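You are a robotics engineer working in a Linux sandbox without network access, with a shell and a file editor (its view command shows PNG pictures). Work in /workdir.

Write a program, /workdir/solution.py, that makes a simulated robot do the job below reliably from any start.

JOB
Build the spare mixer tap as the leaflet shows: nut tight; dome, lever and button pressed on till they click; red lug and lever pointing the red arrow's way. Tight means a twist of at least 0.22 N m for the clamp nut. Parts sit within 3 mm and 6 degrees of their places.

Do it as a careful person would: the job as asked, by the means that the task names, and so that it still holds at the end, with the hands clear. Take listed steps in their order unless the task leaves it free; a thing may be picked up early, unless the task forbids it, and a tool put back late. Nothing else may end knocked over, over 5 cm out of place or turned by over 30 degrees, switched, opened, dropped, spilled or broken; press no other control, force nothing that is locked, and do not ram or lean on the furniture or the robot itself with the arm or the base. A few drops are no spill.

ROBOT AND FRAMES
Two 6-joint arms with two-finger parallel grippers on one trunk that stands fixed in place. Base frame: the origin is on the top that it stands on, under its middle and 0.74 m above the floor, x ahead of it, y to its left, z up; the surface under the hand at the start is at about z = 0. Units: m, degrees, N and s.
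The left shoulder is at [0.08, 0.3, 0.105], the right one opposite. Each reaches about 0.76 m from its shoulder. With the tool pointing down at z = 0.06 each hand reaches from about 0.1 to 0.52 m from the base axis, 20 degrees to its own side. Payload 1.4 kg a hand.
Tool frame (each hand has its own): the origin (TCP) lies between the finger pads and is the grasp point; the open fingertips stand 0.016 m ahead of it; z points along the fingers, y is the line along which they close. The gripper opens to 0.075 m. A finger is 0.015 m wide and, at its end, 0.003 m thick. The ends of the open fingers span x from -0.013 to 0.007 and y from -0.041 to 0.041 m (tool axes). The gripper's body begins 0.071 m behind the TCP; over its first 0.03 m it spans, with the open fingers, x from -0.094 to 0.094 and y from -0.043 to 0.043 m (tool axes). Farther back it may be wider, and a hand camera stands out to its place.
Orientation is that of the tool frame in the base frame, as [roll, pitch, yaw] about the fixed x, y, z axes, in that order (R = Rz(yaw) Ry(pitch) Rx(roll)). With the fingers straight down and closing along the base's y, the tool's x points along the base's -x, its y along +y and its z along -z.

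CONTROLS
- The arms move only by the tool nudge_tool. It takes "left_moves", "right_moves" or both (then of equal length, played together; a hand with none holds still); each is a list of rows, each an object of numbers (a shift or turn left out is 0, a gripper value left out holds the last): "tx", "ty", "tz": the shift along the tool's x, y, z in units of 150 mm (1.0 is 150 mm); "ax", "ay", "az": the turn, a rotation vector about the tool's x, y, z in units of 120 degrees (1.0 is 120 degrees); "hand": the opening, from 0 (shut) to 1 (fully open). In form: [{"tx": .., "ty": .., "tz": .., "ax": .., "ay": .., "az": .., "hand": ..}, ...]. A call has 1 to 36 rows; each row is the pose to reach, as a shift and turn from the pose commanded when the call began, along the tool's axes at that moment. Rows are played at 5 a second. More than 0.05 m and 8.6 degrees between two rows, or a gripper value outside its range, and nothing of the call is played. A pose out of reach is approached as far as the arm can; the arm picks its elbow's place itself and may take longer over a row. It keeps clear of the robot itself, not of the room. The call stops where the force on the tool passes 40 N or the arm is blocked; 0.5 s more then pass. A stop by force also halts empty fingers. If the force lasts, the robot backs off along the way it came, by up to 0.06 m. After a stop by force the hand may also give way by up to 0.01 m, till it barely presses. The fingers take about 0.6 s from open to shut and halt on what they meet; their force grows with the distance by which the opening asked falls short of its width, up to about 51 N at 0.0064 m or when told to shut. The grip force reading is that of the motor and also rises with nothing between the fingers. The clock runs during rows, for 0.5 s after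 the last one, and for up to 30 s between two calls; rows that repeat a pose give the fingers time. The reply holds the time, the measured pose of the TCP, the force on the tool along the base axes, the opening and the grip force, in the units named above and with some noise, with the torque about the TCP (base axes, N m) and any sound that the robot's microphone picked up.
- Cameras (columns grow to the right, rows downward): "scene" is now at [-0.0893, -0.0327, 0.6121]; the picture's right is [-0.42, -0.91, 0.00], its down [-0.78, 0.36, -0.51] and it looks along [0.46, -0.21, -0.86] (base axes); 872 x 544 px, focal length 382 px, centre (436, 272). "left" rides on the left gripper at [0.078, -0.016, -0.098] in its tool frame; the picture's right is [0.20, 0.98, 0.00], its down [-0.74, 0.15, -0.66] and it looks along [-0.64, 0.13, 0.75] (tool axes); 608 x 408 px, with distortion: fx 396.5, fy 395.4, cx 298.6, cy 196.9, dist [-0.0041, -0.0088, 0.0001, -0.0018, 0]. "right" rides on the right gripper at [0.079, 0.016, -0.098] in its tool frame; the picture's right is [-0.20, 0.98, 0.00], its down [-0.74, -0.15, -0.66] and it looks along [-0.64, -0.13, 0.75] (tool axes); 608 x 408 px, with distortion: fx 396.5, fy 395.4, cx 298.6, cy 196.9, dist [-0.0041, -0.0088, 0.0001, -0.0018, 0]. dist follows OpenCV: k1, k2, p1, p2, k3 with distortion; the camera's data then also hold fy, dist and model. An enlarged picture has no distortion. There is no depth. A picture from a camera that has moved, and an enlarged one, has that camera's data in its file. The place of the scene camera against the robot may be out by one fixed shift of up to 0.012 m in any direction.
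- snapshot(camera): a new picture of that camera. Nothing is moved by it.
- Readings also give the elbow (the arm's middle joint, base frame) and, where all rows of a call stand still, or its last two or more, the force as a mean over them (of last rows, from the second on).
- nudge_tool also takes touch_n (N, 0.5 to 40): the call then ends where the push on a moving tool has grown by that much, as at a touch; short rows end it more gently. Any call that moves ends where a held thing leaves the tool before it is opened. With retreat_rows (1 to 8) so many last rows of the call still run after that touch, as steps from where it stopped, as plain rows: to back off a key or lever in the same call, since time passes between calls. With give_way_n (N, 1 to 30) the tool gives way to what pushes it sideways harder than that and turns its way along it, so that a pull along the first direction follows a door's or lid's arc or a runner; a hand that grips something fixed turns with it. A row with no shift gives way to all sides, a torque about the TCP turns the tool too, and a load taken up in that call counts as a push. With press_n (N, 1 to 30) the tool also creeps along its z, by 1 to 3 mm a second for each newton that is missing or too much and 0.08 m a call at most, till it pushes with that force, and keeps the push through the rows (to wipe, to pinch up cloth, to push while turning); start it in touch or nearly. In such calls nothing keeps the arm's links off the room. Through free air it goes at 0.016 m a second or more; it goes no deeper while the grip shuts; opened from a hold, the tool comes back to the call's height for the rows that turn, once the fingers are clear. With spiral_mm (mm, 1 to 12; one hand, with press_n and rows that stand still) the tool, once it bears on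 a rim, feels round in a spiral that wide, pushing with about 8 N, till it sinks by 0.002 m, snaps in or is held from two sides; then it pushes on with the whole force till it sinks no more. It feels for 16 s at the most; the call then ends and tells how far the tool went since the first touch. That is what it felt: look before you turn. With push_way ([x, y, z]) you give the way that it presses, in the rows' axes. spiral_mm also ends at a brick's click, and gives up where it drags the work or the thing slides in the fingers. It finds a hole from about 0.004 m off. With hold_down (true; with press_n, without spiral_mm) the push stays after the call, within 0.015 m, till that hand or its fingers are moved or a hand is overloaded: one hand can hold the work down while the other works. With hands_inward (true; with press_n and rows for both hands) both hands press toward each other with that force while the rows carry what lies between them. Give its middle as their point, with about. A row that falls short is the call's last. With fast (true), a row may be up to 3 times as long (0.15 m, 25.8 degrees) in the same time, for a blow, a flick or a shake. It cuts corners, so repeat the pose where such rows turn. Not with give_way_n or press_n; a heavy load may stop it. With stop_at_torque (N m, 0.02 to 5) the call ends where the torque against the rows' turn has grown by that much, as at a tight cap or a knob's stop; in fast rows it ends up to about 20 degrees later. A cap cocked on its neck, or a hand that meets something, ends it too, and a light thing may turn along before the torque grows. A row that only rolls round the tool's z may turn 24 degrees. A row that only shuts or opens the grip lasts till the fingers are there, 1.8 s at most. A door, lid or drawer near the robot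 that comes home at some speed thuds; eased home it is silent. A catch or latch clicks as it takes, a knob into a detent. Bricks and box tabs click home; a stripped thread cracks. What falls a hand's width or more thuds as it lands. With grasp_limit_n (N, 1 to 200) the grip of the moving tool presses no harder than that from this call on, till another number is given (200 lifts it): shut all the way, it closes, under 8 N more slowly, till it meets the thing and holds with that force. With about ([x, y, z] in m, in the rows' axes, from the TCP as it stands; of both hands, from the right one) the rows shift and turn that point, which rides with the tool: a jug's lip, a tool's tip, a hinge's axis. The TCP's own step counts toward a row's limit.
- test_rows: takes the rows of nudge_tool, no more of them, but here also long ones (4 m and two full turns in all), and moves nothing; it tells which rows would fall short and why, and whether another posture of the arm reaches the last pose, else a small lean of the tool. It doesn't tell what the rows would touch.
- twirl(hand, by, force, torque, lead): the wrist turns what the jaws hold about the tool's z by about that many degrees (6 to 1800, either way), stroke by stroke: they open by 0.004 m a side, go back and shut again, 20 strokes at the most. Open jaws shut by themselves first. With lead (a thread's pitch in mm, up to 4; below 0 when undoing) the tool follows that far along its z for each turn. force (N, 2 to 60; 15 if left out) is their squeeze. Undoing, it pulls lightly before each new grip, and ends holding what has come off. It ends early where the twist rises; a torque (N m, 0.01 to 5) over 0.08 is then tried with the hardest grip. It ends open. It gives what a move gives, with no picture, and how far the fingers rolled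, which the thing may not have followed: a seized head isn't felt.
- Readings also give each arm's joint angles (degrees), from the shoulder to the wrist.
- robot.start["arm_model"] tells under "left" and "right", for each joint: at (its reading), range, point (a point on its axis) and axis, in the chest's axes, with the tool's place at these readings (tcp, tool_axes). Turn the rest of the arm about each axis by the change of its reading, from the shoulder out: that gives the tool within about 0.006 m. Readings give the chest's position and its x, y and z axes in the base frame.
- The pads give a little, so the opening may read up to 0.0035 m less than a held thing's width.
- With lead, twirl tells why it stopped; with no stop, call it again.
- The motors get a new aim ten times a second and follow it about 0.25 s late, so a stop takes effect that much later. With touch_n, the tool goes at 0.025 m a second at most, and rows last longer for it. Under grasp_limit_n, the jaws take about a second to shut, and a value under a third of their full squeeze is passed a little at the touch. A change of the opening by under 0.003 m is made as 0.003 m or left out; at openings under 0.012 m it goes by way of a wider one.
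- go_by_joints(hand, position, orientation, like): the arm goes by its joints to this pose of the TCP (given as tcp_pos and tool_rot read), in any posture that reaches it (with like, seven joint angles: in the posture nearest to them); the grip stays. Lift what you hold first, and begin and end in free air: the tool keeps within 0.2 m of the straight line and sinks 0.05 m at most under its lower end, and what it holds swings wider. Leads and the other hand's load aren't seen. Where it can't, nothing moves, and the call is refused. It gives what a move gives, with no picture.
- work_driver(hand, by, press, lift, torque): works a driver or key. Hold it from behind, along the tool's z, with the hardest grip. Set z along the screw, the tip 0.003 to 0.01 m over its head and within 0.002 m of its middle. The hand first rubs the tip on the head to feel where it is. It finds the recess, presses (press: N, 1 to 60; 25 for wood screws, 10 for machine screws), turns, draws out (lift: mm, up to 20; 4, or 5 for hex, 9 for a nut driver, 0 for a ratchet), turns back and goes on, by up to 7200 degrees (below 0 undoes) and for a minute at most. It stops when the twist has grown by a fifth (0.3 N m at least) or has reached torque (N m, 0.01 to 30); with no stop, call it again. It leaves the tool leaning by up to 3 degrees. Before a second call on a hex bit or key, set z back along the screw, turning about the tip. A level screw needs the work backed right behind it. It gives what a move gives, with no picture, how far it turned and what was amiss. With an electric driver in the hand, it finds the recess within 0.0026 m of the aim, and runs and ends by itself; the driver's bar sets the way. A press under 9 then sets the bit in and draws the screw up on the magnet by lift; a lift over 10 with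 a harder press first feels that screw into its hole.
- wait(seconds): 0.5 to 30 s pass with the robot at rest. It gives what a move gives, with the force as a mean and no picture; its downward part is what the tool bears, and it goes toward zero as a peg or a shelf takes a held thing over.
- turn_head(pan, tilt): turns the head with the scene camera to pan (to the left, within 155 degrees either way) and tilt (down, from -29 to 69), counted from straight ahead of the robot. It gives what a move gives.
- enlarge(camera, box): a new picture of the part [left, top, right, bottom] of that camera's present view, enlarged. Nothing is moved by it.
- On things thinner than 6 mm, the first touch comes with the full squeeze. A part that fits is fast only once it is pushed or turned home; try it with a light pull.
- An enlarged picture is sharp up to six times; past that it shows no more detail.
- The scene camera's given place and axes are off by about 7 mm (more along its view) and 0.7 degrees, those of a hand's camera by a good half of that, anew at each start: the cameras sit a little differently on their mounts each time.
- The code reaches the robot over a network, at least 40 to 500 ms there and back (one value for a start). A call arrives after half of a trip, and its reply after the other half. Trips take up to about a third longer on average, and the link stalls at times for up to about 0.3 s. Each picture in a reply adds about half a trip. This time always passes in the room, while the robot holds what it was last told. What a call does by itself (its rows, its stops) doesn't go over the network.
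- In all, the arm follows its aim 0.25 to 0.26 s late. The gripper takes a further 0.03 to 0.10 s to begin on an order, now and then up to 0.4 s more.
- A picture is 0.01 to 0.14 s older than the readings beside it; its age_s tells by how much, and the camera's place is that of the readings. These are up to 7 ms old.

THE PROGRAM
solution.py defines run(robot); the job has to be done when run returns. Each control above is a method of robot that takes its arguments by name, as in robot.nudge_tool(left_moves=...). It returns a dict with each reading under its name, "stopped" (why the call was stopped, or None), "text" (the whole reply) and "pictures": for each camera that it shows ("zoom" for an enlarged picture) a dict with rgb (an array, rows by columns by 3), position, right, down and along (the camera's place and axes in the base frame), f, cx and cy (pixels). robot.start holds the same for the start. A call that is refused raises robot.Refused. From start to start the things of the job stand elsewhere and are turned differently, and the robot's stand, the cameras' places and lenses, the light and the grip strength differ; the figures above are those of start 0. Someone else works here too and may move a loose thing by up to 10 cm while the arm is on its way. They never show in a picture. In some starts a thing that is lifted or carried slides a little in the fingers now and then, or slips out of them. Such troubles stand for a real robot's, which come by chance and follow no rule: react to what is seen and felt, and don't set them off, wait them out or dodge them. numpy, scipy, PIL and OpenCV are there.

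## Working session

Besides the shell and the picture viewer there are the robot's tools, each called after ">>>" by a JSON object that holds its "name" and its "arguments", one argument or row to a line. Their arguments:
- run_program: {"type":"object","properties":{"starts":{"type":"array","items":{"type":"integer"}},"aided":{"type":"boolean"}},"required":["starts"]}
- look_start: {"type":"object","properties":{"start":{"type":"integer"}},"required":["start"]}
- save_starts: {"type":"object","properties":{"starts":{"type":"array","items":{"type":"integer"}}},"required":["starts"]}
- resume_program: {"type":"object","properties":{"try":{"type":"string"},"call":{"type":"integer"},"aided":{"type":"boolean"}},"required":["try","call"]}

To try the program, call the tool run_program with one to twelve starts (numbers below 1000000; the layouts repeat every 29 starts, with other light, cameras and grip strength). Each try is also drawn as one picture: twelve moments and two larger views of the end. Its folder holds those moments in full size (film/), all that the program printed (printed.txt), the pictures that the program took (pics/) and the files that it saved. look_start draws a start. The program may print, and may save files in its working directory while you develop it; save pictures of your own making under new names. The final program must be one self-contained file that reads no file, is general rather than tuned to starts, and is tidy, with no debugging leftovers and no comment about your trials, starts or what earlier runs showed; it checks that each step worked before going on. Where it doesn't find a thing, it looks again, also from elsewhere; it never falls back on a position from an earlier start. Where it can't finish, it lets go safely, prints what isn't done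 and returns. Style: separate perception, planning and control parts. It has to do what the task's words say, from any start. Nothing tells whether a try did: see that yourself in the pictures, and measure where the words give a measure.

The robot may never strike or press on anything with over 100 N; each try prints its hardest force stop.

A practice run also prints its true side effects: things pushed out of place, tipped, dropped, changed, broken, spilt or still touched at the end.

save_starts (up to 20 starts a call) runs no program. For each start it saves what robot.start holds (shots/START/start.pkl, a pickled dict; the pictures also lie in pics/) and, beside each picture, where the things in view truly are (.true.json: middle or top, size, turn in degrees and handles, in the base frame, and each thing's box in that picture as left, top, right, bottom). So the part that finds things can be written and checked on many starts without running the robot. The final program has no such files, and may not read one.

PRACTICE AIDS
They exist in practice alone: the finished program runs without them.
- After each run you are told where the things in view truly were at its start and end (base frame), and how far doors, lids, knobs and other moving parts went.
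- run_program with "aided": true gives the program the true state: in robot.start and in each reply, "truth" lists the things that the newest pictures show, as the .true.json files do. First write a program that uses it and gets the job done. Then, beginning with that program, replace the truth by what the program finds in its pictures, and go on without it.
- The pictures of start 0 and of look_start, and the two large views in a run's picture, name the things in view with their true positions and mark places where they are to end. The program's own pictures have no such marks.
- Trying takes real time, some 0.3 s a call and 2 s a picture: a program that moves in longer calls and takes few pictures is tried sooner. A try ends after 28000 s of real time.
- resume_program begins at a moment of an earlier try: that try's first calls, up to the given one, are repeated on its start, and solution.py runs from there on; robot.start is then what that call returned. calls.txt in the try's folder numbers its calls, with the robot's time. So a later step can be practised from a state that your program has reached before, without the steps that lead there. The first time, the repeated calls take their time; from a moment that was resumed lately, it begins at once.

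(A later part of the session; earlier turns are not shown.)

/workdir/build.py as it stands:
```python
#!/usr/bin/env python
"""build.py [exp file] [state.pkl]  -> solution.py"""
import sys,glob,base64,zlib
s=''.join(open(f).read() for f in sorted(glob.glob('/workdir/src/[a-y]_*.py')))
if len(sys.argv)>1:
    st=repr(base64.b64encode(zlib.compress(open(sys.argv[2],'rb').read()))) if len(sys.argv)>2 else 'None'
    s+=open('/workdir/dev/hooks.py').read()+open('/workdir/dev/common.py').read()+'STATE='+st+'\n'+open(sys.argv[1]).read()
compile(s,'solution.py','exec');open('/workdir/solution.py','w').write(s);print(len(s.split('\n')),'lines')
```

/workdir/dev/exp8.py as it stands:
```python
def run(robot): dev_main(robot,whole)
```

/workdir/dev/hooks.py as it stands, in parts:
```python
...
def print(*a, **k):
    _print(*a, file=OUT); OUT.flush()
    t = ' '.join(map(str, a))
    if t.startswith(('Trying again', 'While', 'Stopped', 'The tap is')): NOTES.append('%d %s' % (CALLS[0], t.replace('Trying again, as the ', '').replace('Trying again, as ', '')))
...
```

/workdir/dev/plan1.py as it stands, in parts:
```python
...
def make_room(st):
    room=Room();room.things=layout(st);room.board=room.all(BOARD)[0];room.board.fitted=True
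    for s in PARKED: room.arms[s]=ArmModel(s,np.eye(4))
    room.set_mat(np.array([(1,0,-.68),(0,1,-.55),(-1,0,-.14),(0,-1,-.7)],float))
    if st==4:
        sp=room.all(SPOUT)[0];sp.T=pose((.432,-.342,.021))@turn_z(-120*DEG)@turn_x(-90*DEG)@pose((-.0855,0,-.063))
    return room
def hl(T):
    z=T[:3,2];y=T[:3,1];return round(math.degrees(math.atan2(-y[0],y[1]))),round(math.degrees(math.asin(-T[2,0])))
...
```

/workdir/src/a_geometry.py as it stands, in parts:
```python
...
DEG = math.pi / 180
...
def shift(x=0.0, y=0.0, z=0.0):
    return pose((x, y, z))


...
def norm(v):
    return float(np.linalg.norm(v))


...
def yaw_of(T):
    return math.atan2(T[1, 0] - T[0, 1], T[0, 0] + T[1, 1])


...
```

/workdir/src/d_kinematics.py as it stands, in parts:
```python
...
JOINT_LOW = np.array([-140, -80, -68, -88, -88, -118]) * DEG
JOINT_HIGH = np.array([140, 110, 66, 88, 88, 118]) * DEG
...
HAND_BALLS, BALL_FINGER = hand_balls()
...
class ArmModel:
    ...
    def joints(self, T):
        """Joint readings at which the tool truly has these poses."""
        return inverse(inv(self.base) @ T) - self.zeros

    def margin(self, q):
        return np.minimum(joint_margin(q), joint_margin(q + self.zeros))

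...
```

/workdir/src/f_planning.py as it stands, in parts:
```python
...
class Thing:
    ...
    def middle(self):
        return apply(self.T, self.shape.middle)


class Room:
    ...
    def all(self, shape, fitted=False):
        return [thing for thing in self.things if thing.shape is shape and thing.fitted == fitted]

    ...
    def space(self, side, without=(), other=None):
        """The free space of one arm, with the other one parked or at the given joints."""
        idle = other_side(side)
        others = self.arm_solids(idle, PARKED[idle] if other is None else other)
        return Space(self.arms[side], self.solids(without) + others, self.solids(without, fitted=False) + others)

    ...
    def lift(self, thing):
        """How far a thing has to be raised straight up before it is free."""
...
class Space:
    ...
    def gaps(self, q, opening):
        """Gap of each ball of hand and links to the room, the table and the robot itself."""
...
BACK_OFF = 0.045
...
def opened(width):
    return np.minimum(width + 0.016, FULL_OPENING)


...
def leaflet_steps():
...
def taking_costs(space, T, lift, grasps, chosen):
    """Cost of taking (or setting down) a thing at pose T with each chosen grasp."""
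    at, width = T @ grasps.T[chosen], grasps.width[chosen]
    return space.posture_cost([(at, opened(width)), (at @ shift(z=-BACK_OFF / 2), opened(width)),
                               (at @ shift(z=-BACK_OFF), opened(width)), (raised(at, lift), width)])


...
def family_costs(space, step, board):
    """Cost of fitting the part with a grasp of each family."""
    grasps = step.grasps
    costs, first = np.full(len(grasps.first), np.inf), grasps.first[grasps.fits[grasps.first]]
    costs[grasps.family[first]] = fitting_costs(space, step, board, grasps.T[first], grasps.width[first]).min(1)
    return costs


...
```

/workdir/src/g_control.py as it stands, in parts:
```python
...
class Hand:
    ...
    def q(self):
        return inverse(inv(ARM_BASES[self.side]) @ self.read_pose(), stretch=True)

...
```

```bash
cd /workdir; sed -n 125,594p src/f_planning.py
```

```text
    def __init__(self, arm, solids, loose):
        self.arm, self.loose = arm, loose
        self.solids = solids + placed([block(-38, 38, -102, 102, -105, -98)], arm.base)
        self.column = placed([disc(46, -105, 50)], arm.base)

    def gaps(self, q, opening):
        """Gap of each ball of hand and links to the room, the table and the robot itself."""
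        centres, told = self.arm.balls(q, opening), apply(ARM_BASES[self.arm.side], ball_centres(q, opening))
        hand, links = slice(len(HAND_BALLS)), slice(len(HAND_BALLS), None)
        gaps = np.minimum(distance(self.solids, centres, BALL_RADII), centres[..., 2] - BALL_RADII)
        for solids, points, some in ((self.column, centres, hand), (BARRED[0], told, hand), (BARRED[1], told, links)):
            gaps[..., some] = np.minimum(gaps[..., some], distance(solids, points[..., some, :], BALL_RADII[some]))
        return gaps

    def load_gap(self, T, shape, solids=None):
        """Least gap of a shape at these poses."""
        return distance((self.solids if solids is None else solids) + self.column, carried(T, shape.skin)).min(-1)

    def crowding(self, q, opening):
        """Cost of standing at these joints: nothing in free air, infinite in collision."""
        gaps = self.gaps(q, opening)
        cost = (np.clip(1 - gaps / np.where(FINGERTIP_BALLS, 0.005, 0.014), 0, 1) ** 2 *
                np.where(FINGERTIP_BALLS, 0.25, 1.5)).sum(-1)
        return np.where((gaps > np.where(FINGERTIP_BALLS, -0.0012, 0.002)).all(-1), cost, np.inf)

    def sight_gap(self, q, point, eye=SCENE_EYE):
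        """How near the arm, save for its fingertips, comes to the line from an eye to a point."""
        centres, way = self.arm.balls(q, 0.03)[..., ~FINGERTIP_BALLS, :] - point, unit(eye - point)[..., None, :]
        along = np.maximum((centres * way).sum(-1, keepdims=True), 0)
        return (np.linalg.norm(centres - along * way, axis=-1) - BALL_RADII[~FINGERTIP_BALLS]).min(-1)

    def clearance(self, q, opening, load):
        gap = self.gaps(q, opening).min(-1)
        if load is not None:
            shape, held = load
            T = self.arm.tool(q) @ held
            gap = np.minimum(gap, np.minimum(self.load_gap(T, shape), carried(T, shape.skin)[..., 2].min(-1)))
        return gap

    def path(self, start, goal, opening, load=None, margin=0.022):
        """Corner points of a free way between two sets of joints, or None."""
        ends = np.array([start, goal])
        end_gaps, end_points = self.clearance(ends, opening, load), self.arm.tool(ends)[:, :3, 3]
        least = min(0, self.arm.margin(ends).min()) - 1e-6

        def free(q):
            away = np.linalg.norm(self.arm.tool(q)[:, None, :3, 3] - end_points, axis=2)
            needed = np.minimum(margin, (0.7 * np.maximum(end_gaps, 0) + np.minimum(end_gaps, 0) + 0.2 * away).min(1))
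            return (self.clearance(q, opening, load) >= needed - 0.0005) & (self.arm.margin(q) >= least)

        def passable(a, b):
            return free(np.linspace(a, b, 3 + int(np.abs(a - b).max() / 0.02))).all()

        if passable(start, goal):
            return [start, goal]
        chance = np.random.default_rng(0)
        for count, scatter in ((250, 0.25), (700, 0.5)):
            share = np.clip(chance.uniform(-0.4, 1.4, (count, 1)), 0, 1)
            size = scatter * chance.uniform(0.15, 1.2, (count, 1))
            nodes = start + share * (goal - start) + size * (chance.normal(size=(count, 6)) * (0.7, 1, 1, 1, 0.6, 1)
                                                             - (0, 0.6, 0.2, 0.2, 0, 0))
            nodes = nodes[self.arm.margin(nodes) > 2 * DEG]
            nodes = np.vstack([ends, nodes[free(nodes)][:160]])
            lengths = np.linalg.norm((nodes[:, None] - nodes) * (1.3, 1.3, 1, 0.7, 0.7, 0.5), axis=2) + 0.12
            checked = set()
            for _ in range(400):
                before = dijkstra(lengths, indices=0, return_predecessors=True)[1]
                if before[1] < 0:
                    break
                chain = [1]
                while chain[-1]:
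                    chain.append(before[chain[-1]])
                for a, b in zip(chain, chain[1:]):
                    if (a, b) not in checked and not passable(nodes[a], nodes[b]):
                        lengths[a, b] = lengths[b, a] = np.inf
                        break
                    checked.add((a, b))
                else:
                    return list(nodes[chain[::-1]])
        return self.path(start, goal, opening, load, margin / 2) if margin > 0.008 else None

    def posture_cost(self, stations, least=2 * DEG):
        """Cost of tool poses that follow each other: stations are (stack of poses, openings or None)."""
        joints = [self.arm.joints(T) for T, _ in stations]
        margin = np.min([self.arm.margin(q) for q in joints], axis=0)
        cost = np.where(margin > least, 3 * np.clip(1 - margin / (10 * DEG), 0, 1) ** 2, np.inf)
        cost += 0.3 * np.nan_to_num(joints[0][..., 5] / 2) ** 2
        for q, (_, opening) in zip(joints, stations):
            if opening is not None:
                alive = np.isfinite(cost)
                cost[alive] += self.crowding(q[alive], np.broadcast_to(opening, cost.shape)[alive]) / 2
        return cost


def viewpoints(space, mark, near, far, margin, seed):
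    """Sets of joints, in free air, at which the hand's camera sees a point from a distance in that range."""
    arm, chance, count = space.arm, np.random.default_rng(seed), 6000
    toward = mark - arm.base[:3, 3]
    R = (turns(2, math.atan2(toward[1], toward[0]) + chance.uniform(-1.3, 1.3, count))
         @ turns(1, -chance.uniform(-0.3, 0.8, count)) @ np.diag([-1.0, 1, -1]) @ turns(2, chance.normal(0, 0.3, count)))
    rays = unit(np.c_[chance.uniform(-0.3, 0.3, count), chance.uniform(-0.35, 0.0, count), np.ones(count)])
    T = np.tile(np.eye(4), (count, 1, 1))
    T[:, :3, :3] = R
    T[:, :3, 3] = mark - np.einsum("nij,nj->ni", R, apply(arm.mount, rays * chance.uniform(near, far, (count, 1))))
    q = arm.joints(T)
    q = q[arm.margin(q) > 4 * DEG][:600]
    heights = arm.balls(q, FULL_OPENING)[..., 2] - BALL_RADII
    return q[(space.gaps(q, FULL_OPENING).min(1) > margin) & (heights.min(1) > 0.075)]


def witness_view(space, start, working, q_working, point, eye):
    """Joints from which the idle arm's camera sees a point of the tap past the working arm, and across the line
    from another eye; None if there are none."""
    q = np.vstack([viewpoints(space, point, 0.22, 0.5, 0.035, seed) for seed in range(2)])
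    if not len(q):
        return None
    eyes = (space.arm.tool(q) @ space.arm.mount)[:, :3, 3]
    ways, far = unit(eyes - point), np.linalg.norm(eyes - point, axis=1)
    rays = point + np.linspace(0.04, 0.3, 14)[:, None, None] * ways
    gap = np.minimum(working.sight_gap(q_working, point, eyes), distance(working.solids[:-1], rays[:9]).min(0))
    cost = 6 * np.clip(1 - gap / 0.025, 0, 2) + 5 * (ways @ unit(eye - point)) ** 2 + 3 * far + 2 * ways[:, 2] ** 2 \
        + 0.4 * np.abs(q - start).max(1) + 3 * (space.sight_gap(q, point) < 0.04)
    return q[cost.argmin()]


def next_search_view(space, cells, weights, seed):
    """Joints from which the hand's camera sees most of these weighted points, and the sum of those weights."""
    arm, chance = space.arm, np.random.default_rng(seed)
    odds = weights / (0.1 + np.linalg.norm(cells - arm.base[:3, 3], axis=1)) ** 3
    q = np.vstack([viewpoints(space, cells[k], 0.2, 0.42, 0.02, seed + k)[:25]
                   for k in chance.choice(len(cells), 8, p=odds / odds.sum())])
    best = 0.0, None
    for joints, camera in zip(q, arm.tool(q) @ arm.mount):
        seen = apply(inv(camera), cells)
        x, y = seen[:, :2].T / np.maximum(seen[:, 2], 1e-3)
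        shown = np.flatnonzero((np.abs(x) < 0.6) & (y > -0.4) & (y < 0.08) & (np.linalg.norm(seen, axis=1) < 0.55))
        rays = cells[shown] + (0, 0, 0.004) + np.linspace(0, 0.75, 12)[:, None, None] * (camera[:3, 3] - cells[shown])
        gain = weights[shown][distance(space.solids + space.column, rays).min(0) > 0.003].sum() if len(shown) else 0.0
        best = max(best, (gain, joints), key=lambda entry: entry[0])
    return best


def next_board_view(space, board, start, seed):
    """Joints from which a view of the board tells most about the arm, for little travel."""
    arm, mark = space.arm, (board.T @ POST_MARK)[:3, 3]
    q = viewpoints(space, mark, 0.17, 0.3, 0.045 if len(arm.sightings) < 2 else 0.025, seed)
    if not len(q):
        raise Trouble("the board cannot be seen from anywhere")
    rim = apply(board.T, BOARD.skin[np.abs(BOARD.skin[:, 2] - DECK * MM) < 1e-4])
    seen = carried(np.linalg.inv(arm.tool(q) @ arm.mount), rim)
    share = (np.abs(seen[..., :2]) < seen[..., 2:] * (0.72, 0.48)).all(-1).mean(1)
    known = arm.sensitivity(np.array([s[0] for s in arm.sightings]).reshape(-1, 6), mark).reshape(-1, len(arm.x))
    J = arm.sensitivity(q, mark)
    gain = np.linalg.slogdet(np.eye(len(arm.x)) + known.T @ known + J.transpose(0, 2, 1) @ J)[1]
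    return q[np.argmax(gain - 0.8 * np.abs(q - start).max(1) + 12 * np.minimum(share, 0.75))]


# ======================================================================================
# PLANNING: the leaflet's steps, and the grasps with which each part gets home
# ======================================================================================

BACK_OFF = 0.045
HOVER = 0.007
PRESS_FORCES = (9, 14, 18, 22, 26, 30, 34)
LEANS = np.arange(-30, 46, 5) * DEG
HEADINGS = np.arange(0, 360, 10) * DEG


def opened(width):
    return np.minimum(width + 0.016, FULL_OPENING)


def pinch(heading, lean, lowest, level, behind=0.0):
    """Tool pose whose fingers reach down to the height lowest and cross the part's axis at the height level,
    or as far behind it as given (millimetres)."""
    tip = lowest + 5.7 * abs(math.sin(lean))
    ahead = (level - tip) * math.tan(lean) - behind
    return turn_z(heading) @ shift(ahead * MM, 0, tip * MM) @ tool_axes(0, lean) @ pose(-FINGERTIP)


def lean_cost(lean):
    return ((lean - 12 * DEG) / (25 * DEG)) ** 2 * 0.7


class Grasps:
    """Tool poses in a part's frame, from rows of (pose, width in millimetres, cost, family, fit for fitting).

    Grasps of one family differ only by the part's own symmetry.
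    """

    def __init__(self, shape, rows):
        T, width, cost, family, fits = (np.array(column) for column in zip(*rows))
        width, keep = width * MM, np.ones(len(T), bool)
        for opening, back, least in ((width + 0.002, 0, -0.0007), (opened(width), 0, 0.002),
                                     (opened(width), BACK_OFF / 2, 0.002), (opened(width), BACK_OFF, 0.002)):
            gaps = distance(shape.solids, hand_ball_centres(T @ shift(z=-back), opening), HAND_BALLS[:, 3])
            keep &= (gaps > np.where(BALL_FINGER != 0, least, 0.006)).all(1)
        self.T, self.width, self.cost, self.fits = T[keep], width[keep], cost[keep], fits[keep]
        self.family = np.unique(family[keep], return_inverse=True)[1]
        self.first = np.unique(self.family, return_index=True)[1]


def round_grasps(width, lowest, level, symmetric=True, fits=True):
    return [(pinch(heading, lean, lowest, level), width, lean_cost(lean), 100 * i + (0 if symmetric else k), fits)
            for i, lean in enumerate(LEANS) for k, heading in enumerate(HEADINGS)]


def plate_grasps(width, depths):
    """Grasps across a long plate near its hole, from (lowest, cost) pairs."""
    choices = [(lean, behind, *depth) for lean in LEANS for behind in (-20, 0, 20, 35) for depth in depths]
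    return [(pinch(heading, lean, lowest, 6, behind), width, lean_cost(lean) + abs(behind) / 40 + cost, k, True)
            for k, (lean, behind, lowest, cost) in enumerate(choices) for heading in (90 * DEG, 270 * DEG)]


def cartridge_grasps():
    """The cartridge is fitted by its stem; round its body it can only be moved."""
    return round_grasps(28, 3, 15, symmetric=False, fits=False) + [
        (pinch(k * 90 * DEG, lean, 35.5, 46), 7.0 if k % 2 else 10.2, lean_cost(lean) + 0.3 * (1 - k % 2),
         100 * i + 50 + k, True) for i, lean in enumerate(LEANS) for k in range(4)]


def spout_grasps():
    """Grasps round the pipe; away from the point of balance the spout may droop in the fingers."""
    rows = [(shift(x * MM, 0, z * MM) @ turn_y(-40 * DEG) @ turn_x(roll * DEG) @ tool_axes(flip, lean * DEG)
             @ shift(x=2 * MM), width, cost + (lean / 50) ** 2)
            for x, z, width, cost in ((97, 81, 26, 0), (78, 64.7, 24.7, 0.5), (60, 49.4, 23.6, 1.5))
            for flip in (0, math.pi) for roll in range(-90, 91, 15) for lean in range(-45, 46, 15)]
    return [row + (k, True) for k, row in enumerate(rows)]


class Step:
    """One picture of the leaflet. Heights (millimetres) are those of the part's origin: where it meets the
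    tap, where it has been led onto each narrow place, and where it comes to rest. A part that clicks on has
    a crown: the height of its top and the gap between the fingertips that press on it. A snug one has to be
    lined up from two sides."""

    def __init__(self, shape, grasps, squeeze, yaws, heights, rest=np.eye(4), crown=None, snug=False):
        self.shape, self.grasps, self.squeeze, self.snug = shape, Grasps(shape, grasps), squeeze, snug
        self.yaws, self.rest, self.crown = np.array(yaws), rest, crown
        self.entry, *self.stages, self.home = np.array(heights) * MM
        self.keyed = len(yaws) < 3

    def targets(self, board):
        return np.array([board @ shift(z=self.home) @ turn_z(yaw) for yaw in self.yaws])


def leaflet_steps():
    ring = round_grasps(48, 0, 10.5)
    return [Step(GASKET, plate_grasps(56, ((-1.5, 0), (0, 1))), 20, (0, math.pi), (POST_TOP, 119, 100, 55, DECK)),
            Step(PLATE, plate_grasps(55, ((0, 0),)), 50, (0, math.pi), (POST_TOP, 119, 100, 56, 45)),
            Step(RING, ring, 16, HEADINGS, (POST_TOP, 119, 100, 62, 56)),
            Step(SPOUT, spout_grasps(), 60, HEADINGS, (POST_TOP, 119, 109, 99, 88, 77, 69, 64),
                 rest=shift(z=12.3 * MM) @ turn_y(30 * DEG), snug=True),
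            Step(RING, ring, 16, HEADINGS, (POST_TOP, 119, 105.2)),
            Step(CARTRIDGE, cartridge_grasps(), 30, (0,), (POST_TOP, 119, 109, 105), snug=True),
            Step(NUT, round_grasps(43, 3, 14), 35, HEADINGS, (156.5, 131, 121)),
            Step(DOME, round_grasps(50, 2, 13), 60, HEADINGS, (156.5, 138, 126, 114.5), crown=(25.7, 26)),
            Step(LEVER, round_grasps(36, 2, 13, symmetric=False), 60, (0,), (156.5, 149, 141), crown=(22, 16),
                 snug=True),
            Step(BUTTON, round_grasps(17, 0, 9), 60, HEADINGS, (168.5, 164), crown=(10.5, 0), snug=True)]


def taking_costs(space, T, lift, grasps, chosen):
    """Cost of taking (or setting down) a thing at pose T with each chosen grasp."""
    at, width = T @ grasps.T[chosen], grasps.width[chosen]
    return space.posture_cost([(at, opened(width)), (at @ shift(z=-BACK_OFF / 2), opened(width)),
                               (at @ shift(z=-BACK_OFF), opened(width)), (raised(at, lift), width)])


def fitting_costs(space, step, board, grips, widths, least=3.5 * DEG):
    """Cost of fitting a part held by each grip (tool in the part's frame), for each of the step's yaws."""
    targets, rise = step.targets(board), step.entry + HOVER - step.home
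    gap = np.minimum(space.load_gap(targets, step.shape, space.loose),
                     space.load_gap(raised(targets, rise), step.shape, space.loose))
    at, width = targets[None] @ grips[:, None], widths[:, None]
    low = raised(at, dip(at, step.home + 0.001))
    cost = space.posture_cost([(low, opened(width)), (raised(at, rise), width), (raised(at, rise / 2), width),
                               (low @ shift(z=-BACK_OFF), opened(width))], least)
    cost += np.where(gap > 0.004, 2 * np.clip(1 - gap / 0.04, 0, 1) ** 2, np.inf)
    if step.shape is SPOUT:
        alive = np.isfinite(cost)
        gap = space.sight_gap(space.arm.joints(raised(at[alive], rise)), apply(board, (0, 0, step.entry + 0.03)))
        cost[alive] += np.where(gap > 0.015, 2 * np.clip(1 - gap / 0.05, 0, 1), np.inf)
        cost += 0.4 * np.abs(wrap(step.yaws))
    return cost


def family_costs(space, step, board):
    """Cost of fitting the part with a grasp of each family."""
    grasps = step.grasps
    costs, first = np.full(len(grasps.first), np.inf), grasps.first[grasps.fits[grasps.first]]
    costs[grasps.family[first]] = fitting_costs(space, step, board, grasps.T[first], grasps.width[first]).min(1)
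    return costs


def free_spots(room, thing, rest, yaws):
    """Poses on the mat at which the thing could be set down, and how cramped each is."""
    spots = np.array([shift(x, y) @ turn_z(yaw) @ rest for x in np.arange(0.12, 0.55, 0.035)
                      for y in np.arange(-0.65, 0.65, 0.035) for yaw in yaws])
    skins = carried(spots, thing.shape.skin)
    gap = distance(room.solids([thing]) + room.arm_feet(), skins).min(1)
    on_mat = (skins[:, :, :2] @ room.mat[:, :2].T + room.mat[:, 2] < -0.03).all((1, 2))
    keep = (gap > 0.012) & on_mat
    return spots[keep], 2 * (1 - gap[keep] / FAR) ** 2


class Carry:
    """Which arm takes a part with which grasp, and the spot at which it is set down if it can't go home at once."""

    def __init__(self, cost, side, grasp, spot=None):
        self.cost, self.side, self.grasp, self.spot = cost, side, grasp, spot


def plan_carry(room, thing, step, fines):
    """The cheapest way home for a part, at once or by way of the mat; fines add to the cost of each arm's grasps."""
    grasps, spaces, takes, fits, plans = step.grasps, {}, {}, {}, []
    for side in room.arms:
        spaces[side] = space = room.space(side, [thing])
        takes[side] = grasps.cost + fines[side] + taking_costs(space, thing.T, room.lift(thing), grasps, slice(None))
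        fits[side] = family_costs(space, step, room.board.T)
        total = takes[side] + fits[side][grasps.family]
        plans.append(Carry(total.min(), side, int(total.argmin())))
    if min(plan.cost for plan in plans) > 5.5 + min(fit.min() for fit in fits.values()):
        plans += plan_relays(room, thing, step, spaces, takes, fits)
    return min(plans, key=lambda plan: plan.cost)


def plan_relays(room, thing, step, spaces, takes, fits):
    """Carries to spots on the mat from which the part can be taken anew and fitted."""
    grasps = step.grasps
    spots, cramped = free_spots(room, thing, step.rest, HEADINGS[::3] if step.keyed or step.shape is SPOUT else [0])
    depth = np.minimum(0, (hand_ball_centres(step.rest @ grasps.T, opened(grasps.width))[..., 2] - HAND_BALLS[:, 3]).min(1))
    legs = []
    for setting_down in (True, False):
        options = {}
        for side, space in spaces.items():
            if setting_down:
                by_family = np.full(len(grasps.first), np.inf)
                np.minimum.at(by_family, grasps.family, takes[side])
            else:
                by_family = fits[side] + grasps.cost[grasps.first]
            cost = np.where(depth < -0.0012, np.inf, by_family[grasps.family])
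            usable = np.flatnonzero(cost < cost.min() + 3) if np.isfinite(cost.min()) else []
            if len(usable):
                chosen = usable[::math.ceil(len(usable) / 47)]
                at = spots[:, None] @ grasps.T[chosen]
                reach = space.posture_cost([(at, None), (raised(at, 0.03), None)])
                options[side] = chosen, cost[chosen], (reach + cost[chosen]).min(1)
        if not options:
            return []
        legs.append(options)
    hopes = cramped + sum(np.min([hope for _, _, hope in options.values()], axis=0) for options in legs)
    hopes += np.linalg.norm(spots[:, :2, 3] - thing.T[:2, 3], axis=1)
    plans = []
    for k in np.argsort(hopes)[:min(150, np.isfinite(hopes).sum())]:
        if plans and min(plan.cost for plan in plans) < hopes[k] + 3.0:
            break
        best = []
        for options in legs:
            costs = [(cost + taking_costs(spaces[side], spots[k], 0.025, grasps, chosen), side, chosen)
                     for side, (chosen, cost, _) in options.items()]
            best.append(min((c.min(), side, chosen[c.argmin()]) for c, side, chosen in costs))
        (down, side, grasp), (up, _, _) = best
        kin = np.flatnonzero(grasps.family == grasps.family[grasp])
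        taken = kin[takes[side][kin].argmin()]
        plans.append(Carry(down + up + cramped[k] + 2.0, side, int(taken),
                           spots[k] @ grasps.T[grasp] @ inv(grasps.T[taken])))
    return plans


def plan_put_down(room, space, thing, step, grip, width):
    """A pose on the mat at which the thing can be set down as it is held: the way it rests, if that can be."""
    hanging = pose(rotation=(tool_axes(0, 15 * DEG) @ inv(grip))[:3, :3])
    for rest in (step.rest, raised(hanging, -apply(hanging, thing.shape.skin)[:, 2].min())):
        spots, cost = free_spots(room, thing, rest, HEADINGS[::3])
        cost += 8 * np.abs(np.linalg.norm(spots[:, :2, 3] - space.arm.base[:2, 3], axis=1) - 0.3) \
            + 3 * np.abs(spots[:, 1, 3]) + space.posture_cost([(spots @ grip, None)])
        best = np.argsort(cost)[:400]
        at = raised(spots[best] @ grip, dip(rest @ grip, 0.002))
        cost = cost[best] + space.posture_cost([(at, opened(width)), (raised(at, 0.025), width),
                                                (at @ shift(z=-BACK_OFF), opened(width))])
        if np.isfinite(cost).any():
            return spots[best[cost.argmin()]]
    raise Trouble(f"there is no place for the {thing.shape.name}")


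def leading_run(cost, q):
    """For each row of poses along an arc: how many of them, from the first on, can be passed without a jump."""
    smooth = np.nan_to_num(np.abs(np.diff(q, axis=1, prepend=q[:, :1])).max(-1), nan=9.0) < 25 * DEG
    return np.cumprod(np.isfinite(cost) & smooth, axis=1).sum(1)


def plan_stroke(space, T, grasps):
    """For the nut at pose T: the grasp at which the best clockwise stroke begins, and that stroke's angle."""
    at = T @ grasps.T
    cost = space.posture_cost([(at, opened(grasps.width)), (raised(at, -0.005), opened(grasps.width))], 4 * DEG)
    ends = cost + space.posture_cost([(at @ shift(z=-BACK_OFF), opened(grasps.width))])
    start = np.arange(len(at))
    arcs = start[:, None] - start[:, None] % len(HEADINGS) + (start[:, None] - np.arange(19)) % len(HEADINGS)
    count = leading_run(ends[arcs], space.arm.joints(at)[arcs])
    merit = np.where(np.arange(19) < count[:, None], np.arange(19) - 2 * np.maximum.accumulate(cost[arcs], axis=1), -99)
    grasp, steps = np.unravel_index(np.argmax(merit - grasps.cost[:, None]), merit.shape)
    return int(grasp), steps * 10 * DEG


def swivel_arcs(room, spout, yaw):
    """The spout's poses along each free way round from where it points to that yaw, the shorter first."""
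    now = yaw_of(inv(room.board.T) @ spout.T)
    short = wrap(yaw - now)
    solids = room.solids(fitted=False) + [solid for side in room.arms for solid in room.arm_solids(side, PARKED[side])]
    for angle in (short, short - math.copysign(2 * math.pi, short)):
        arc = np.array([room.board.T @ shift(z=spout.T[2, 3]) @ turn_z(now + a)
                        for a in np.linspace(0, angle, 2 + int(abs(angle) / (8 * DEG)))])
        gaps = distance(solids, carried(arc, SPOUT.skin)).min(1)
        if gaps.min() >= min(0.012, gaps[0] - 0.002, gaps[-1] - 0.002):
            yield arc


def plan_swivel(space, arc, grips, widths, costs):
    """The grip that takes the spout farthest along an arc: (merit, grip, number of the arc's poses passed)."""
    at, width = arc[None] @ grips[:, None], widths[:, None]
    cost = space.posture_cost([(at, opened(width))], 3 * DEG)
    count = leading_run(cost, space.arm.joints(at))
    ends = np.full(cost.shape, np.inf)
    alive = np.arange(len(arc)) < count[:, None]
    ends[alive] = space.posture_cost([(at[alive] @ shift(z=-BACK_OFF), np.broadcast_to(opened(width), cost.shape)[alive])])
    merit = np.arange(len(arc)) + 4 * (np.arange(len(arc)) == len(arc) - 1) \
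        - np.maximum.accumulate(cost, axis=1) - ends - ends[:, :1] - costs[:, None]
    merit[:, 0] = -np.inf
    grip, last = np.unravel_index(np.argmax(merit), merit.shape)
    return merit[grip, last], int(grip), int(last) + 1


def hindrance(room, spout, yaw, steps):
    """How much harder than usual these steps are while the spout points along that yaw."""
    before, total = spout.T, 0.0
    spout.T = room.board.T @ shift(z=before[2, 3]) @ turn_z(yaw)
    for step in steps:
        grasps, spaces = step.grasps, [room.space(side) for side in room.arms]
        costs = [min((family_costs(space, step, room.board.T) + grasps.cost[grasps.first]).min() for space in spaces)]
        if step.shape is NUT:
            span = max(plan_stroke(space, room.board.T @ shift(z=step.home), grasps)[1] for space in spaces)
            costs[0] += 2 * max(0, 100 * DEG / (span + 1e-6) - 1)
        for thing in room.all(step.shape):
            costs.append(min((taking_costs(room.space(side, [thing]), thing.T, room.lift(thing), grasps, slice(None))
                              + grasps.cost).min() for side in room.arms))
        total += np.clip(np.array(costs) - 2.0, 0, 20).sum()
    spout.T = before
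    return total


def best_spout_yaw(room, spout, steps):
    """Where the spout should point during these steps: the arrow's way, unless it is in the hands' way there."""
    best = hindrance(room, spout, 0.0, steps), 0.0
    for yaw in np.array([30, -30, 60, -60, 90, -90, 120, -120]) * DEG:
        trouble = 3.0 + 0.5 * abs(yaw)
        if trouble < best[0] and next(swivel_arcs(room, spout, yaw), None) is not None:
            best = min(best, (trouble + hindrance(room, spout, yaw, steps), yaw))
    return best[1]


def plan_press(space, T, step):
    """Cost and tool pose for pressing a part at pose T down with the fingertips on its top."""
    height, gap = step.crown
    poses = T @ np.array([pinch(heading, lean, height, height) for lean in LEANS for heading in HEADINGS])
    cost = space.posture_cost([(raised(poses, 0.003), gap * MM), (raised(poses, 0.025), gap * MM)])
    strained = (lambda q: q + strain(q, np.r_[-PRESS_FORCES[-1] * UP, 0, 0, 0]))(space.arm.joints(poses))
    cost += np.where(joint_margin(strained) > 0, 0, 6) + np.repeat((LEANS / (25 * DEG)) ** 2, len(HEADINGS))
    return cost.min(), poses[cost.argmin()]
```

```bash
cd /workdir/dev; (python plan1.py $(seq 0 14) > /tmp/p1a.txt 2>&1 &) ; python plan1.py $(seq 15 28) > /tmp/p1b.txt 2>&1; sleep 45; cat /tmp/p1a.txt /tmp/p1b.txt | cut -c1-260
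```

```text
[254, 126, 576, 297, 576, 528, 576, 576, 270, 576] 0.32559943199157715
0 gask:L35/1.3 deck:R25/1.1 bear:R20/1.1 spou:R10/1.0[-130 r-30] - cart:NONE clam:R15/0.0(50,130) dome:R15/0.1 leve:R20/0.3 butt:R20/2.5 6s
1 gask:L25/1.2 deck:L25/0.9 bear:L20/1.1 spou:R37/3.8[-100 r-8 r0] bear:R45/1.6 cart:R-10/3.2>L20/0.5 clam:L15/0.0(130,50) dome:L30/0.5 leve:L20/0.3 butt:L20/0.4 2s
2 gask:L25/1.8 deck:L30/1.4 bear:L30/1.6 spou:L24/1.7[-70 r-30] bear:L15/0.3 cart:L15/1.7 clam:L15/0.0(130,60) dome:L35/0.7 leve:L35/0.8 butt:L20/0.4 3s
3 gask:L25/1.2 deck:L25/0.9 bear:L20/1.1 spou:R15/1.7[-60 r0] bear:R40/1.1 cart:L20/0.5 clam:R30/0.5(140,80) dome:L25/0.3 leve:R-10/3.4>L25/0.4 butt:L20/0.4 3s
4 gask:L25/1.2 deck:L25/0.9 bear:R30/1.1 spou:R0/1.1[110 l17 r-30] bear:L15/0.3 cart:R40/0.9 clam:R45/1.3(140,100) dome:R35/0.7 leve:L20/0.2 butt:R35/0.8 3s
5 gask:L25/1.3 deck:L25/1.0 bear:L20/1.2 spou:R38/1.3[-170 r-54 r0] bear:R40/1.1 cart:L25/0.9 clam:R45/1.7(140,70) dome:L30/0.9 leve:L30/0.5 butt:L20/0.5 2s
6 gask:L30/1.1 deck:L30/0.9 bear:R-25/3.1 spou:R21/1.3[60 r0] bear:R20/0.3 cart:R20/0.4 clam:R15/0.0(100,140) dome:R15/0.1 leve:R15/2.5>R15/0.3 butt:R20/0.4 3s
7 gask:L25/1.2 deck:L25/0.9 bear:L35/1.3 spou:R15/1.6[-50 r30] bear:L15/0.3 cart:L30/0.5 clam:L15/0.1(130,60) dome:L10/0.4 leve:R30/0.8 butt:R30/0.6 3s
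8 gask:L0/5.2>L30/1.5 deck:L25/1.1 bear:R-10/2.7 spou:R38/0.8[-90 r8 l30] bear:R20/0.4 cart:R5/3.3>R30/1.1 clam:R15/0.0(130,120) dome:R30/0.4 leve:R20/0.5 butt:L25/0.5 4s
9 gask:R25/1.3 deck:L35/1.0 bear:R30/2.1 spou:R38/0.2[-10 r0] bear:R10/0.4 cart:R20/0.2 clam:R15/0.0(60,140) dome:R15/0.1 leve:R15/2.6>R20/0.3 butt:R20/0.4 3s
10 gask:L-10/1.5 deck:L25/0.9 bear:R25/1.1 spou:R15/0.6[-80 r0] bear:R-20/2.5 cart:R10/2.6>R25/0.4 clam:L20/0.1(130,120) dome:R25/0.3 leve:R25/0.3 butt:L20/0.4 3s
11 gask:L25/1.1 deck:L10/1.9 bear:R25/1.1 spou:R30/0.2[0] bear:R15/0.3 cart:NONE clam:L-15/2.9(130,120) dome:R15/0.1 leve:R25/2.5 butt:R20/0.5 7s
12 gask:L20/4.4>L30/1.4 deck:L0/3.7>L25/1.0 bear:R-30/3.4 spou:R6/2.9[170 l23 l0] bear:L-20/1.8 cart:R15/1.4 clam:R15/0.0(110,130) - leve:R20/0.5 butt:R45/1.7 3s
13 gask:L25/1.3 deck:L25/1.1 bear:L20/1.2 spou:R22/5.2>R3/1.9[60 l0] bear:L15/0.3 cart:R-5/3.2>L25/0.8 clam:L15/0.1(130,60) dome:L25/0.4 leve:L20/0.5 butt:R45/2.5 4s
14 gask:L25/1.9 deck:L25/1.4 bear:L20/1.2 spou:R30/0.3[-10 l0] bear:L30/0.6 cart:L20/0.4 clam:L15/0.0(140,50) dome:L15/0.1 leve:R15/2.9>L15/0.5 butt:L20/0.5 3s
[254, 126, 576, 297, 576, 528, 576, 576, 270, 576] 0.31939244270324707
15 gask:L20/1.4 deck:L25/0.8 bear:L20/1.1 spou:R10/1.0[-130 r0] bear:R15/0.3 cart:R20/1.3 clam:R20/0.1(120,90) dome:R20/0.1 leve:R20/1.4 butt:L25/0.5 2s
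16 gask:L25/1.3 deck:L25/1.0 bear:L20/1.1 spou:L-1/0.6[-70 r0] bear:L15/0.3 cart:R10/2.7>L20/0.5 clam:L25/0.3(130,100) dome:L15/0.1 leve:R-5/2.9>L20/0.2 butt:R35/0.9 3s
17 gask:L25/1.1 deck:L20/1.2 bear:L25/1.1 spou:R10/1.5[70 r0] bear:R15/0.3 cart:R25/1.2 clam:R15/0.1(130,140) dome:R15/0.1 leve:R20/0.4 butt:L40/1.2 2s
18 gask:L25/1.4 deck:L25/1.1 bear:L20/1.2 spou:R38/1.3[-160 r-46 r0] bear:R35/0.8 cart:R30/3.7>R45/1.2 clam:R40/0.9(130,80) dome:R40/0.9 leve:L20/0.2 butt:L25/0.8 2s
19 gask:L20/4.6>L30/1.4 deck:L10/2.3 bear:R20/1.1 spou:R10/1.0[-90 r-8 r0] bear:R15/0.3 cart:R40/1.4 clam:R-25/2.1(100,100) dome:L30/0.5 leve:L0/4.4>R20/0.3 butt:R25/0.7 3s
20 gask:L-15/2.0 deck:L25/0.9 bear:R25/1.2 spou:R30/0.6[60 l-30] bear:R15/0.6 cart:R10/2.6>R20/0.5 clam:R20/0.1(140,100) dome:R20/0.1 leve:R25/0.3 butt:L20/0.4 4s
21 gask:L-20/3.5 deck:L20/0.9 bear:R20/1.1 spou:R1/1.1[40 r0] bear:R15/0.3 cart:L25/0.4 clam:R20/0.1(120,90) dome:R20/0.1 leve:R-25/2.7 butt:R45/1.7 2s
22 gask:L5/4.9>L30/1.4 deck:L25/0.8 bear:R25/1.2 spou:R6/4.7>R13/0.9[0] bear:R15/0.3 cart:R20/0.6 clam:NONE(130,110) dome:R20/0.2 leve:R20/0.2 butt:L25/0.5 8s
23 gask:L-10/1.6 deck:L25/0.9 bear:R25/1.1 spou:R38/1.1[-140 r-8 r0] bear:R25/0.4 cart:R35/3.4>R30/0.4 clam:R25/0.2(130,100) dome:R25/0.3 leve:R25/2.1 butt:R30/0.6 3s
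24 gask:L25/1.2 deck:L25/0.9 bear:R25/1.1 spou:R-5/2.8>R10/0.0[0] bear:R40/1.6 cart:L20/0.5 clam:L15/0.1(140,110) dome:L15/0.1 leve:L35/1.0 butt:L20/0.5 4s
25 gask:L30/1.3 deck:R25/0.9 bear:L45/2.6 spou:R38/0.9[-110 r-24 l0] bear:R15/0.3 cart:R15/0.7 clam:R15/0.1(80,140) dome:R10/0.2 leve:R20/0.2 butt:R20/0.4 2s
26 gask:L20/4.4>L30/1.4 deck:L5/3.5>L25/1.0 bear:R20/1.4 spou:R15/1.1[-70 r0] bear:L25/0.4 cart:R15/2.4>R25/0.3 clam:R20/0.1(140,90) dome:R20/0.2 - butt:R25/0.5 3s
27 gask:L25/1.4 deck:L25/1.1 bear:L10/1.3 spou:R17/1.3[-140 r-31 r0] bear:L20/0.4 cart:L20/0.5 clam:L35/0.6(130,80) dome:R40/1.1 leve:L45/1.5 butt:L35/1.0 2s
28 gask:L25/1.2 deck:L25/0.9 bear:L20/1.1 spou:R38/1.2[-150 r-16 r0] bear:R25/0.6 cart:R35/0.8 clam:R30/0.4(140,90) dome:R30/0.4 leve:R10/2.6>L20/0.2 butt:L25/0.5 3s
```

```bash
cd /workdir/dev; cat > why2.py <<'E'
from plan1 import *
steps=leaflet_steps()
def why(st,i):
    room=make_room(st);step=steps[i];board=room.board.T
    for s in steps[:i]:
        c=room.all(s.shape)
        if c: c[0].T=board@shift(z=s.home);c[0].fitted=True
    th=room.all(step.shape)[0];print(st,th.shape.name,th.T[:3,3]*1e3,yaw_of(th.T)/DEG,'board',board[:3,3]*1e3,yaw_of(board)/DEG)
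    print('  near',[(t.shape.name,(t.middle()*1e3).round()) for t in room.things if t is not th and norm(t.middle()-th.middle())<.2])
    for side in room.arms:
        sp=room.space(side,[th]);g=step.grasps;c=taking_costs(sp,th.T,room.lift(th),g,slice(None))
        at=th.T@g.T;q=sp.arm.joints(at);m=sp.arm.margin(q);ok=m>0
        print(' ',side,'take',c.min(),'fit',family_costs(sp,step,board).min(),'reach',ok.sum(),'best margin',np.nanmax(m)/DEG)
        if ok.any():
            G=sp.gaps(q[ok],opened(g.width[ok]));q2=sp.arm.joints((at@shift(z=-BACK_OFF))[ok]);m2=sp.arm.margin(q2);G2=sp.gaps(np.nan_to_num(q2),opened(g.width[ok]))
            k=np.argsort(-np.minimum(G.min(1),G2.min(1)))[:4]
            for j in k:print('     ',hl(at[ok][j]),'m %.1f %.1f'%(m[ok][j]/DEG,m2[j]/DEG),'gap %.1f ball %d, %.1f ball %d'%(G[j].min()*1e3,G[j].argmin(),G2[j].min()*1e3,G2[j].argmin()),(q[ok][j]/DEG).round())
why(0,5);why(11,5);why(22,6)
print(HAND_BALLS.round(3),len(HAND_BALLS),JOINT_LOW/DEG,JOINT_HIGH/DEG)
E
python why2.py
```

```text
0 cartridge [ 639.8178 -423.5835    0.    ] -119.99999999999999 board [ 318. -182.    0.] -178.0
  near [('spout stand', array([ 453., -495.,   28.]))]
  left take inf fit 0.012173572713999367 reach 0 best margin -515.6620156177408
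  right take inf fit 0.011753594768794406 reach 20 best margin 50.669157212884855
      (20, 45) m 41.2 47.8 gap 1.3 ball 43, 16.8 ball 65 [-17.  51. -27.  27.  25. -28.]
      (30, 45) m 31.6 36.8 gap -2.2 ball 43, 25.4 ball 43 [-19.  56. -36.  37.  32. -39.]
      (10, 40) m 37.1 44.3 gap -3.0 ball 43, 5.3 ball 65 [-15.  52. -31.  32.  16. -20.]
      (40, 45) m 15.0 18.0 gap -4.6 ball 43, 19.8 ball 43 [-19.  64. -53.  52.  38. -50.]
11 cartridge [ 644.007  -176.2889    0.    ] 127.99999999999997 board [186.   9.   0.] -3.000000000000004
  near []
  left take inf fit 0.01593003312741627 reach 0 best margin -515.6620156177408
  right take inf fit 0.008305247678231665 reach 19 best margin 50.1628177239355
      (38, 45) m 38.7 45.6 gap -0.8 ball 43, 24.3 ball 43 [  8.  48. -29.  30.  21. -23.]
      (-2, 45) m 48.3 56.8 gap -3.3 ball 76, -1.7 ball 49 [ 14.  48. -20.  18. -12.  12.]
      (8, 45) m 50.2 59.0 gap -0.5 ball 58, -4.6 ball 66 [ 13.  47. -18.  16.  -3.   3.]
      (38, 40) m 26.4 33.1 gap -8.0 ball 43, 14.8 ball 43 [  8.  54. -42.  42.  19. -24.]
22 clamp nut [ 150. -306.    0.] 10.000000000000002 board [282.  14.   0.] -128.0
  near [('lever', array([ 218., -431.,   16.])), ('button', array([ 177., -220.,    5.]))]
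  left take inf fit 0.00035520579931085555 reach 22 best margin 43.47670442103248
      (-110, 45) m 33.4 42.2 gap -27.6 ball 43, -10.1 ball 43 [-77.  55. -35.  29. -23.  25.]
      (-100, 45) m 39.5 48.9 gap -28.1 ball 42, -14.8 ball 39 [-78.  52. -28.  23. -15.  16.]
      (-110, 40) m 19.7 29.3 gap -28.3 ball 42, -14.7 ball 39 [-78.  61. -48.  42. -20.  26.]
      (-90, 40) m 30.7 40.6 gap -28.4 ball 42, -26.0 ball 42 [-80.  56. -37.  32.  -6.   7.]
  right take inf fit 0.006614885409170713 reach 254 best margin 20.99288051070349
      (70, -15) m 6.4 14.6 gap -13.8 ball 14, -5.7 ball 14 [ 33. -19.  60.  62.  -9. -36.]
      (-80, -20) m 7.3 14.3 gap -14.0 ball 66, -4.0 ball 22 [-45. -14.  59.  62.  11.  34.]
      (0, -30) m 21.0 10.7 gap -14.1 ball 65, 29.7 ball 65 [-2.  8. 45. 67. -1. -1.]
      (60, -5) m 4.9 14.4 gap -14.4 ball 18, -11.2 ball 18 [ 21. -28.  61.  61.  -3. -39.]
[[ 0.005  0.001  0.015  0.001]
 [-0.004  0.001  0.015  0.001]
 [ 0.005  0.002  0.009  0.002]
 [-0.009  0.002  0.009  0.002]
 [ 0.005  0.002  0.002  0.002]
 [-0.016  0.002  0.002  0.002]
 [ 0.004  0.003 -0.007  0.003]
 [-0.022  0.003 -0.007  0.003]
 [ 0.002  0.004 -0.017  0.004]
 [-0.014  0.004 -0.017  0.004]
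 [-0.029  0.004 -0.017  0.004]
 [ 0.     0.007 -0.029  0.006]
 [-0.02   0.007 -0.029  0.006]
 [-0.039  0.007 -0.029  0.006]
 [-0.001  0.01  -0.042  0.008]
 [-0.028  0.01  -0.042  0.008]
 [-0.054  0.009 -0.045  0.007]
 [-0.072  0.009 -0.05   0.007]
 [-0.003  0.013 -0.059  0.01 ]
 [-0.03   0.013 -0.059  0.01 ]
 [-0.06   0.013 -0.059  0.01 ]
 [-0.089  0.01  -0.055  0.008]
 [ 0.005 -0.001  0.015  0.001]
 [-0.004 -0.001  0.015  0.001]
 [ 0.005 -0.002  0.009  0.002]
 [-0.009 -0.002  0.009  0.002]
 [ 0.005 -0.002  0.002  0.002]
 [-0.016 -0.002  0.002  0.002]
 [ 0.004 -0.003 -0.007  0.003]
 [-0.022 -0.003 -0.007  0.003]
 [ 0.002 -0.004 -0.017  0.004]
 [-0.014 -0.004 -0.017  0.004]
 [-0.029 -0.004 -0.017  0.004]
 [ 0.    -0.007 -0.029  0.006]
 [-0.02  -0.007 -0.029  0.006]
 [-0.039 -0.007 -0.029  0.006]
 [-0.001 -0.01  -0.042  0.008]
 [-0.028 -0.01  -0.042  0.008]
 [-0.054 -0.009 -0.045  0.007]
 [-0.072 -0.009 -0.05   0.007]
 [-0.003 -0.013 -0.059  0.01 ]
 [-0.03  -0.013 -0.059  0.01 ]
 [-0.06  -0.013 -0.059  0.01 ]
 [-0.089 -0.01  -0.055  0.008]
 [-0.002 -0.034 -0.078  0.012]
 [-0.002  0.    -0.078  0.012]
 [-0.002  0.034 -0.078  0.012]
 [-0.023 -0.034 -0.078  0.012]
 [-0.023  0.    -0.078  0.012]
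 [-0.023  0.034 -0.078  0.012]
 [-0.044 -0.034 -0.078  0.012]
 [-0.044  0.    -0.078  0.012]
 [-0.044  0.034 -0.078  0.012]
 [-0.065 -0.034 -0.078  0.012]
 [-0.065  0.    -0.078  0.012]
 [-0.065  0.034 -0.078  0.012]
 [-0.086 -0.034 -0.078  0.012]
 [-0.086  0.    -0.078  0.012]
 [-0.086  0.034 -0.078  0.012]
 [-0.044  0.    -0.105  0.032]
 [-0.084  0.    -0.098  0.02 ]
 [-0.044  0.    -0.14   0.032]
 [ 0.005  0.    -0.121  0.01 ]
 [ 0.03   0.    -0.119  0.013]
 [ 0.055  0.    -0.117  0.016]
 [ 0.087  0.014 -0.111  0.023]
 [ 0.087 -0.014 -0.111  0.023]] 67 [-140.  -80.  -68.  -88.  -88. -118.] [140. 110.  66.  88.  88. 118.]
```

```bash
cd /workdir; python build.py dev/exp8.py
```

```text
2884 lines
```

>>> {"name": "run_program", "arguments": {
  "starts": [1,3],
  "aided": true
}}

```text
start 1: the program ran to its end; ended at 1435 s after 533 calls; force stops 0; side effects: none; picture: runs/018_start1/film.png
truly, at the start (base frame, m): mixer tap body middle [0.329, 0.231, 0.064], turned -81.0 degrees; deck gasket middle [0.29, 0.468, 0.016], turned 6.0 degrees; deck plate middle [0.28, 0.559, 0.02], turned 6.0 degrees; bearing ring middle [0.317, 0.003, 0.004], turned -156.0 degrees; swivel spout middle [0.5, -0.089, 0.028], turned 112.0 degrees; bearing ring middle [0.327, -0.247, 0.004], turned -91.0 degrees; tap cartridge middle [0.029, -0.107, 0.026], turned 132.0 degrees; clamp nut middle [0.129, 0.066, 0.009], turned 5.0 degrees; dome cover middle [0.107, -0.158, 0.013], turned -9.0 degrees; steel lever middle [0.17, -0.065, 0.017], turned 112.0 degrees; lever button middle [0.46, 0.36, 0.005], turned 106.0 degrees; leaflet middle [0.604, 0.27, 0.133], turned -90.0 degrees; spout stand middle [0.502, -0.11, 0.029], turned -61.0 degrees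; plate rest middle [0.285, 0.514, 0.007], turned -84.0 degrees
truly, at the end (base frame, m): mixer tap body middle [0.329, 0.231, 0.064], turned -81.0 degrees; deck gasket middle [0.33, 0.231, 0.043], turned -81.0 degrees; deck plate middle [0.329, 0.231, 0.051], turned -81.0 degrees; bearing ring middle [0.329, 0.232, 0.06], turned -153.0 degrees; swivel spout middle [0.244, 0.217, 0.125], turned -81.0 degrees; bearing ring middle [0.329, 0.231, 0.11], turned -71.0 degrees; tap cartridge middle [0.327, 0.231, 0.131], turned -81.0 degrees; clamp nut middle [0.329, 0.231, 0.126], turned 48.0 degrees; dome cover middle [0.329, 0.231, 0.127], turned 91.0 degrees; steel lever middle [0.304, 0.227, 0.159], turned -80.0 degrees; lever button middle [0.329, 0.231, 0.169], turned 116.0 degrees
done 10  up, there is no free way. | 269 While clearing up, there is no free way. | 272 cartridge cannot be fitted as it is held. | 273 While clearing up, there is no free way. | 274 While clearing up, there is no free way. | 275 While clearing up, there is no free way. | 276 While clearing up, there is no free way. | 279 cartridge cannot be fitted as it is held. | 280 While clearing up, there is no free way. | 281 While clearing up, there is no free way. | 282 While clearing up, there is no free way. | 283 While clearing up, there is no free way. | 286 cartridge cannot be fitted as it is held. | 287 While clearing up, there is no free way. | 288 While clearing up, there is no free way. | 289 While clearing up, there is no free way. | 290 While clearing up, there is no free way. | 293 cartridge cannot be fitted as it is held. | 294 While clearing up, there is no free way. | 533 The tap is built.

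start 3: the program ran to its end; ended at 764 s after 460 calls; force stops 0; side effects: none; picture: runs/018_start3/film.png
truly, at the start (base frame, m): mixer tap body middle [0.315, 0.135, 0.064], turned -83.0 degrees; deck gasket middle [0.323, 0.392, 0.016], turned -6.0 degrees; deck plate middle [0.332, 0.483, 0.02], turned -6.0 degrees; bearing ring middle [0.269, -0.191, 0.004], turned -169.0 degrees; swivel spout middle [0.496, -0.245, 0.031], turned -166.0 degrees; bearing ring middle [0.571, -0.08, 0.004], turned 162.0 degrees; tap cartridge middle [0.211, -0.096, 0.026], turned 134.0 degrees; clamp nut middle [0.256, -0.274, 0.009], turned -160.0 degrees; dome cover middle [0.351, -0.135, 0.013], turned 85.0 degrees; steel lever middle [0.155, -0.211, 0.017], turned 75.0 degrees; lever button middle [0.157, -0.123, 0.005], turned -145.0 degrees; spout stand middle [0.453, -0.195, 0.029], turned -90.0 degrees; plate rest middle [0.328, 0.438, 0.007], turned -96.0 degrees; leaflet middle [0.575, 0.193, 0.133], turned -90.0 degrees
truly, at the end (base frame, m): mixer tap body middle [0.315, 0.135, 0.064], turned -83.0 degrees; deck gasket middle [0.315, 0.135, 0.043], turned -83.0 degrees; deck plate middle [0.315, 0.135, 0.051], turned -82.0 degrees; bearing ring middle [0.315, 0.135, 0.06], turned -151.0 degrees; swivel spout middle [0.229, 0.124, 0.125], turned -82.0 degrees; bearing ring middle [0.314, 0.135, 0.11], turned 150.0 degrees; tap cartridge middle [0.313, 0.135, 0.131], turned -83.0 degrees; clamp nut middle [0.315, 0.135, 0.126], turned -177.0 degrees; dome cover middle [0.315, 0.135, 0.127], turned 112.0 degrees; steel lever middle [0.29, 0.132, 0.159], turned -83.0 degrees; lever button middle [0.314, 0.135, 0.169], turned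 -98.0 degrees; plate rest middle [0.328, 0.438, 0.007], turned -96.0 degrees
done 10 163 feel spou True | 460 The tap is built.
```

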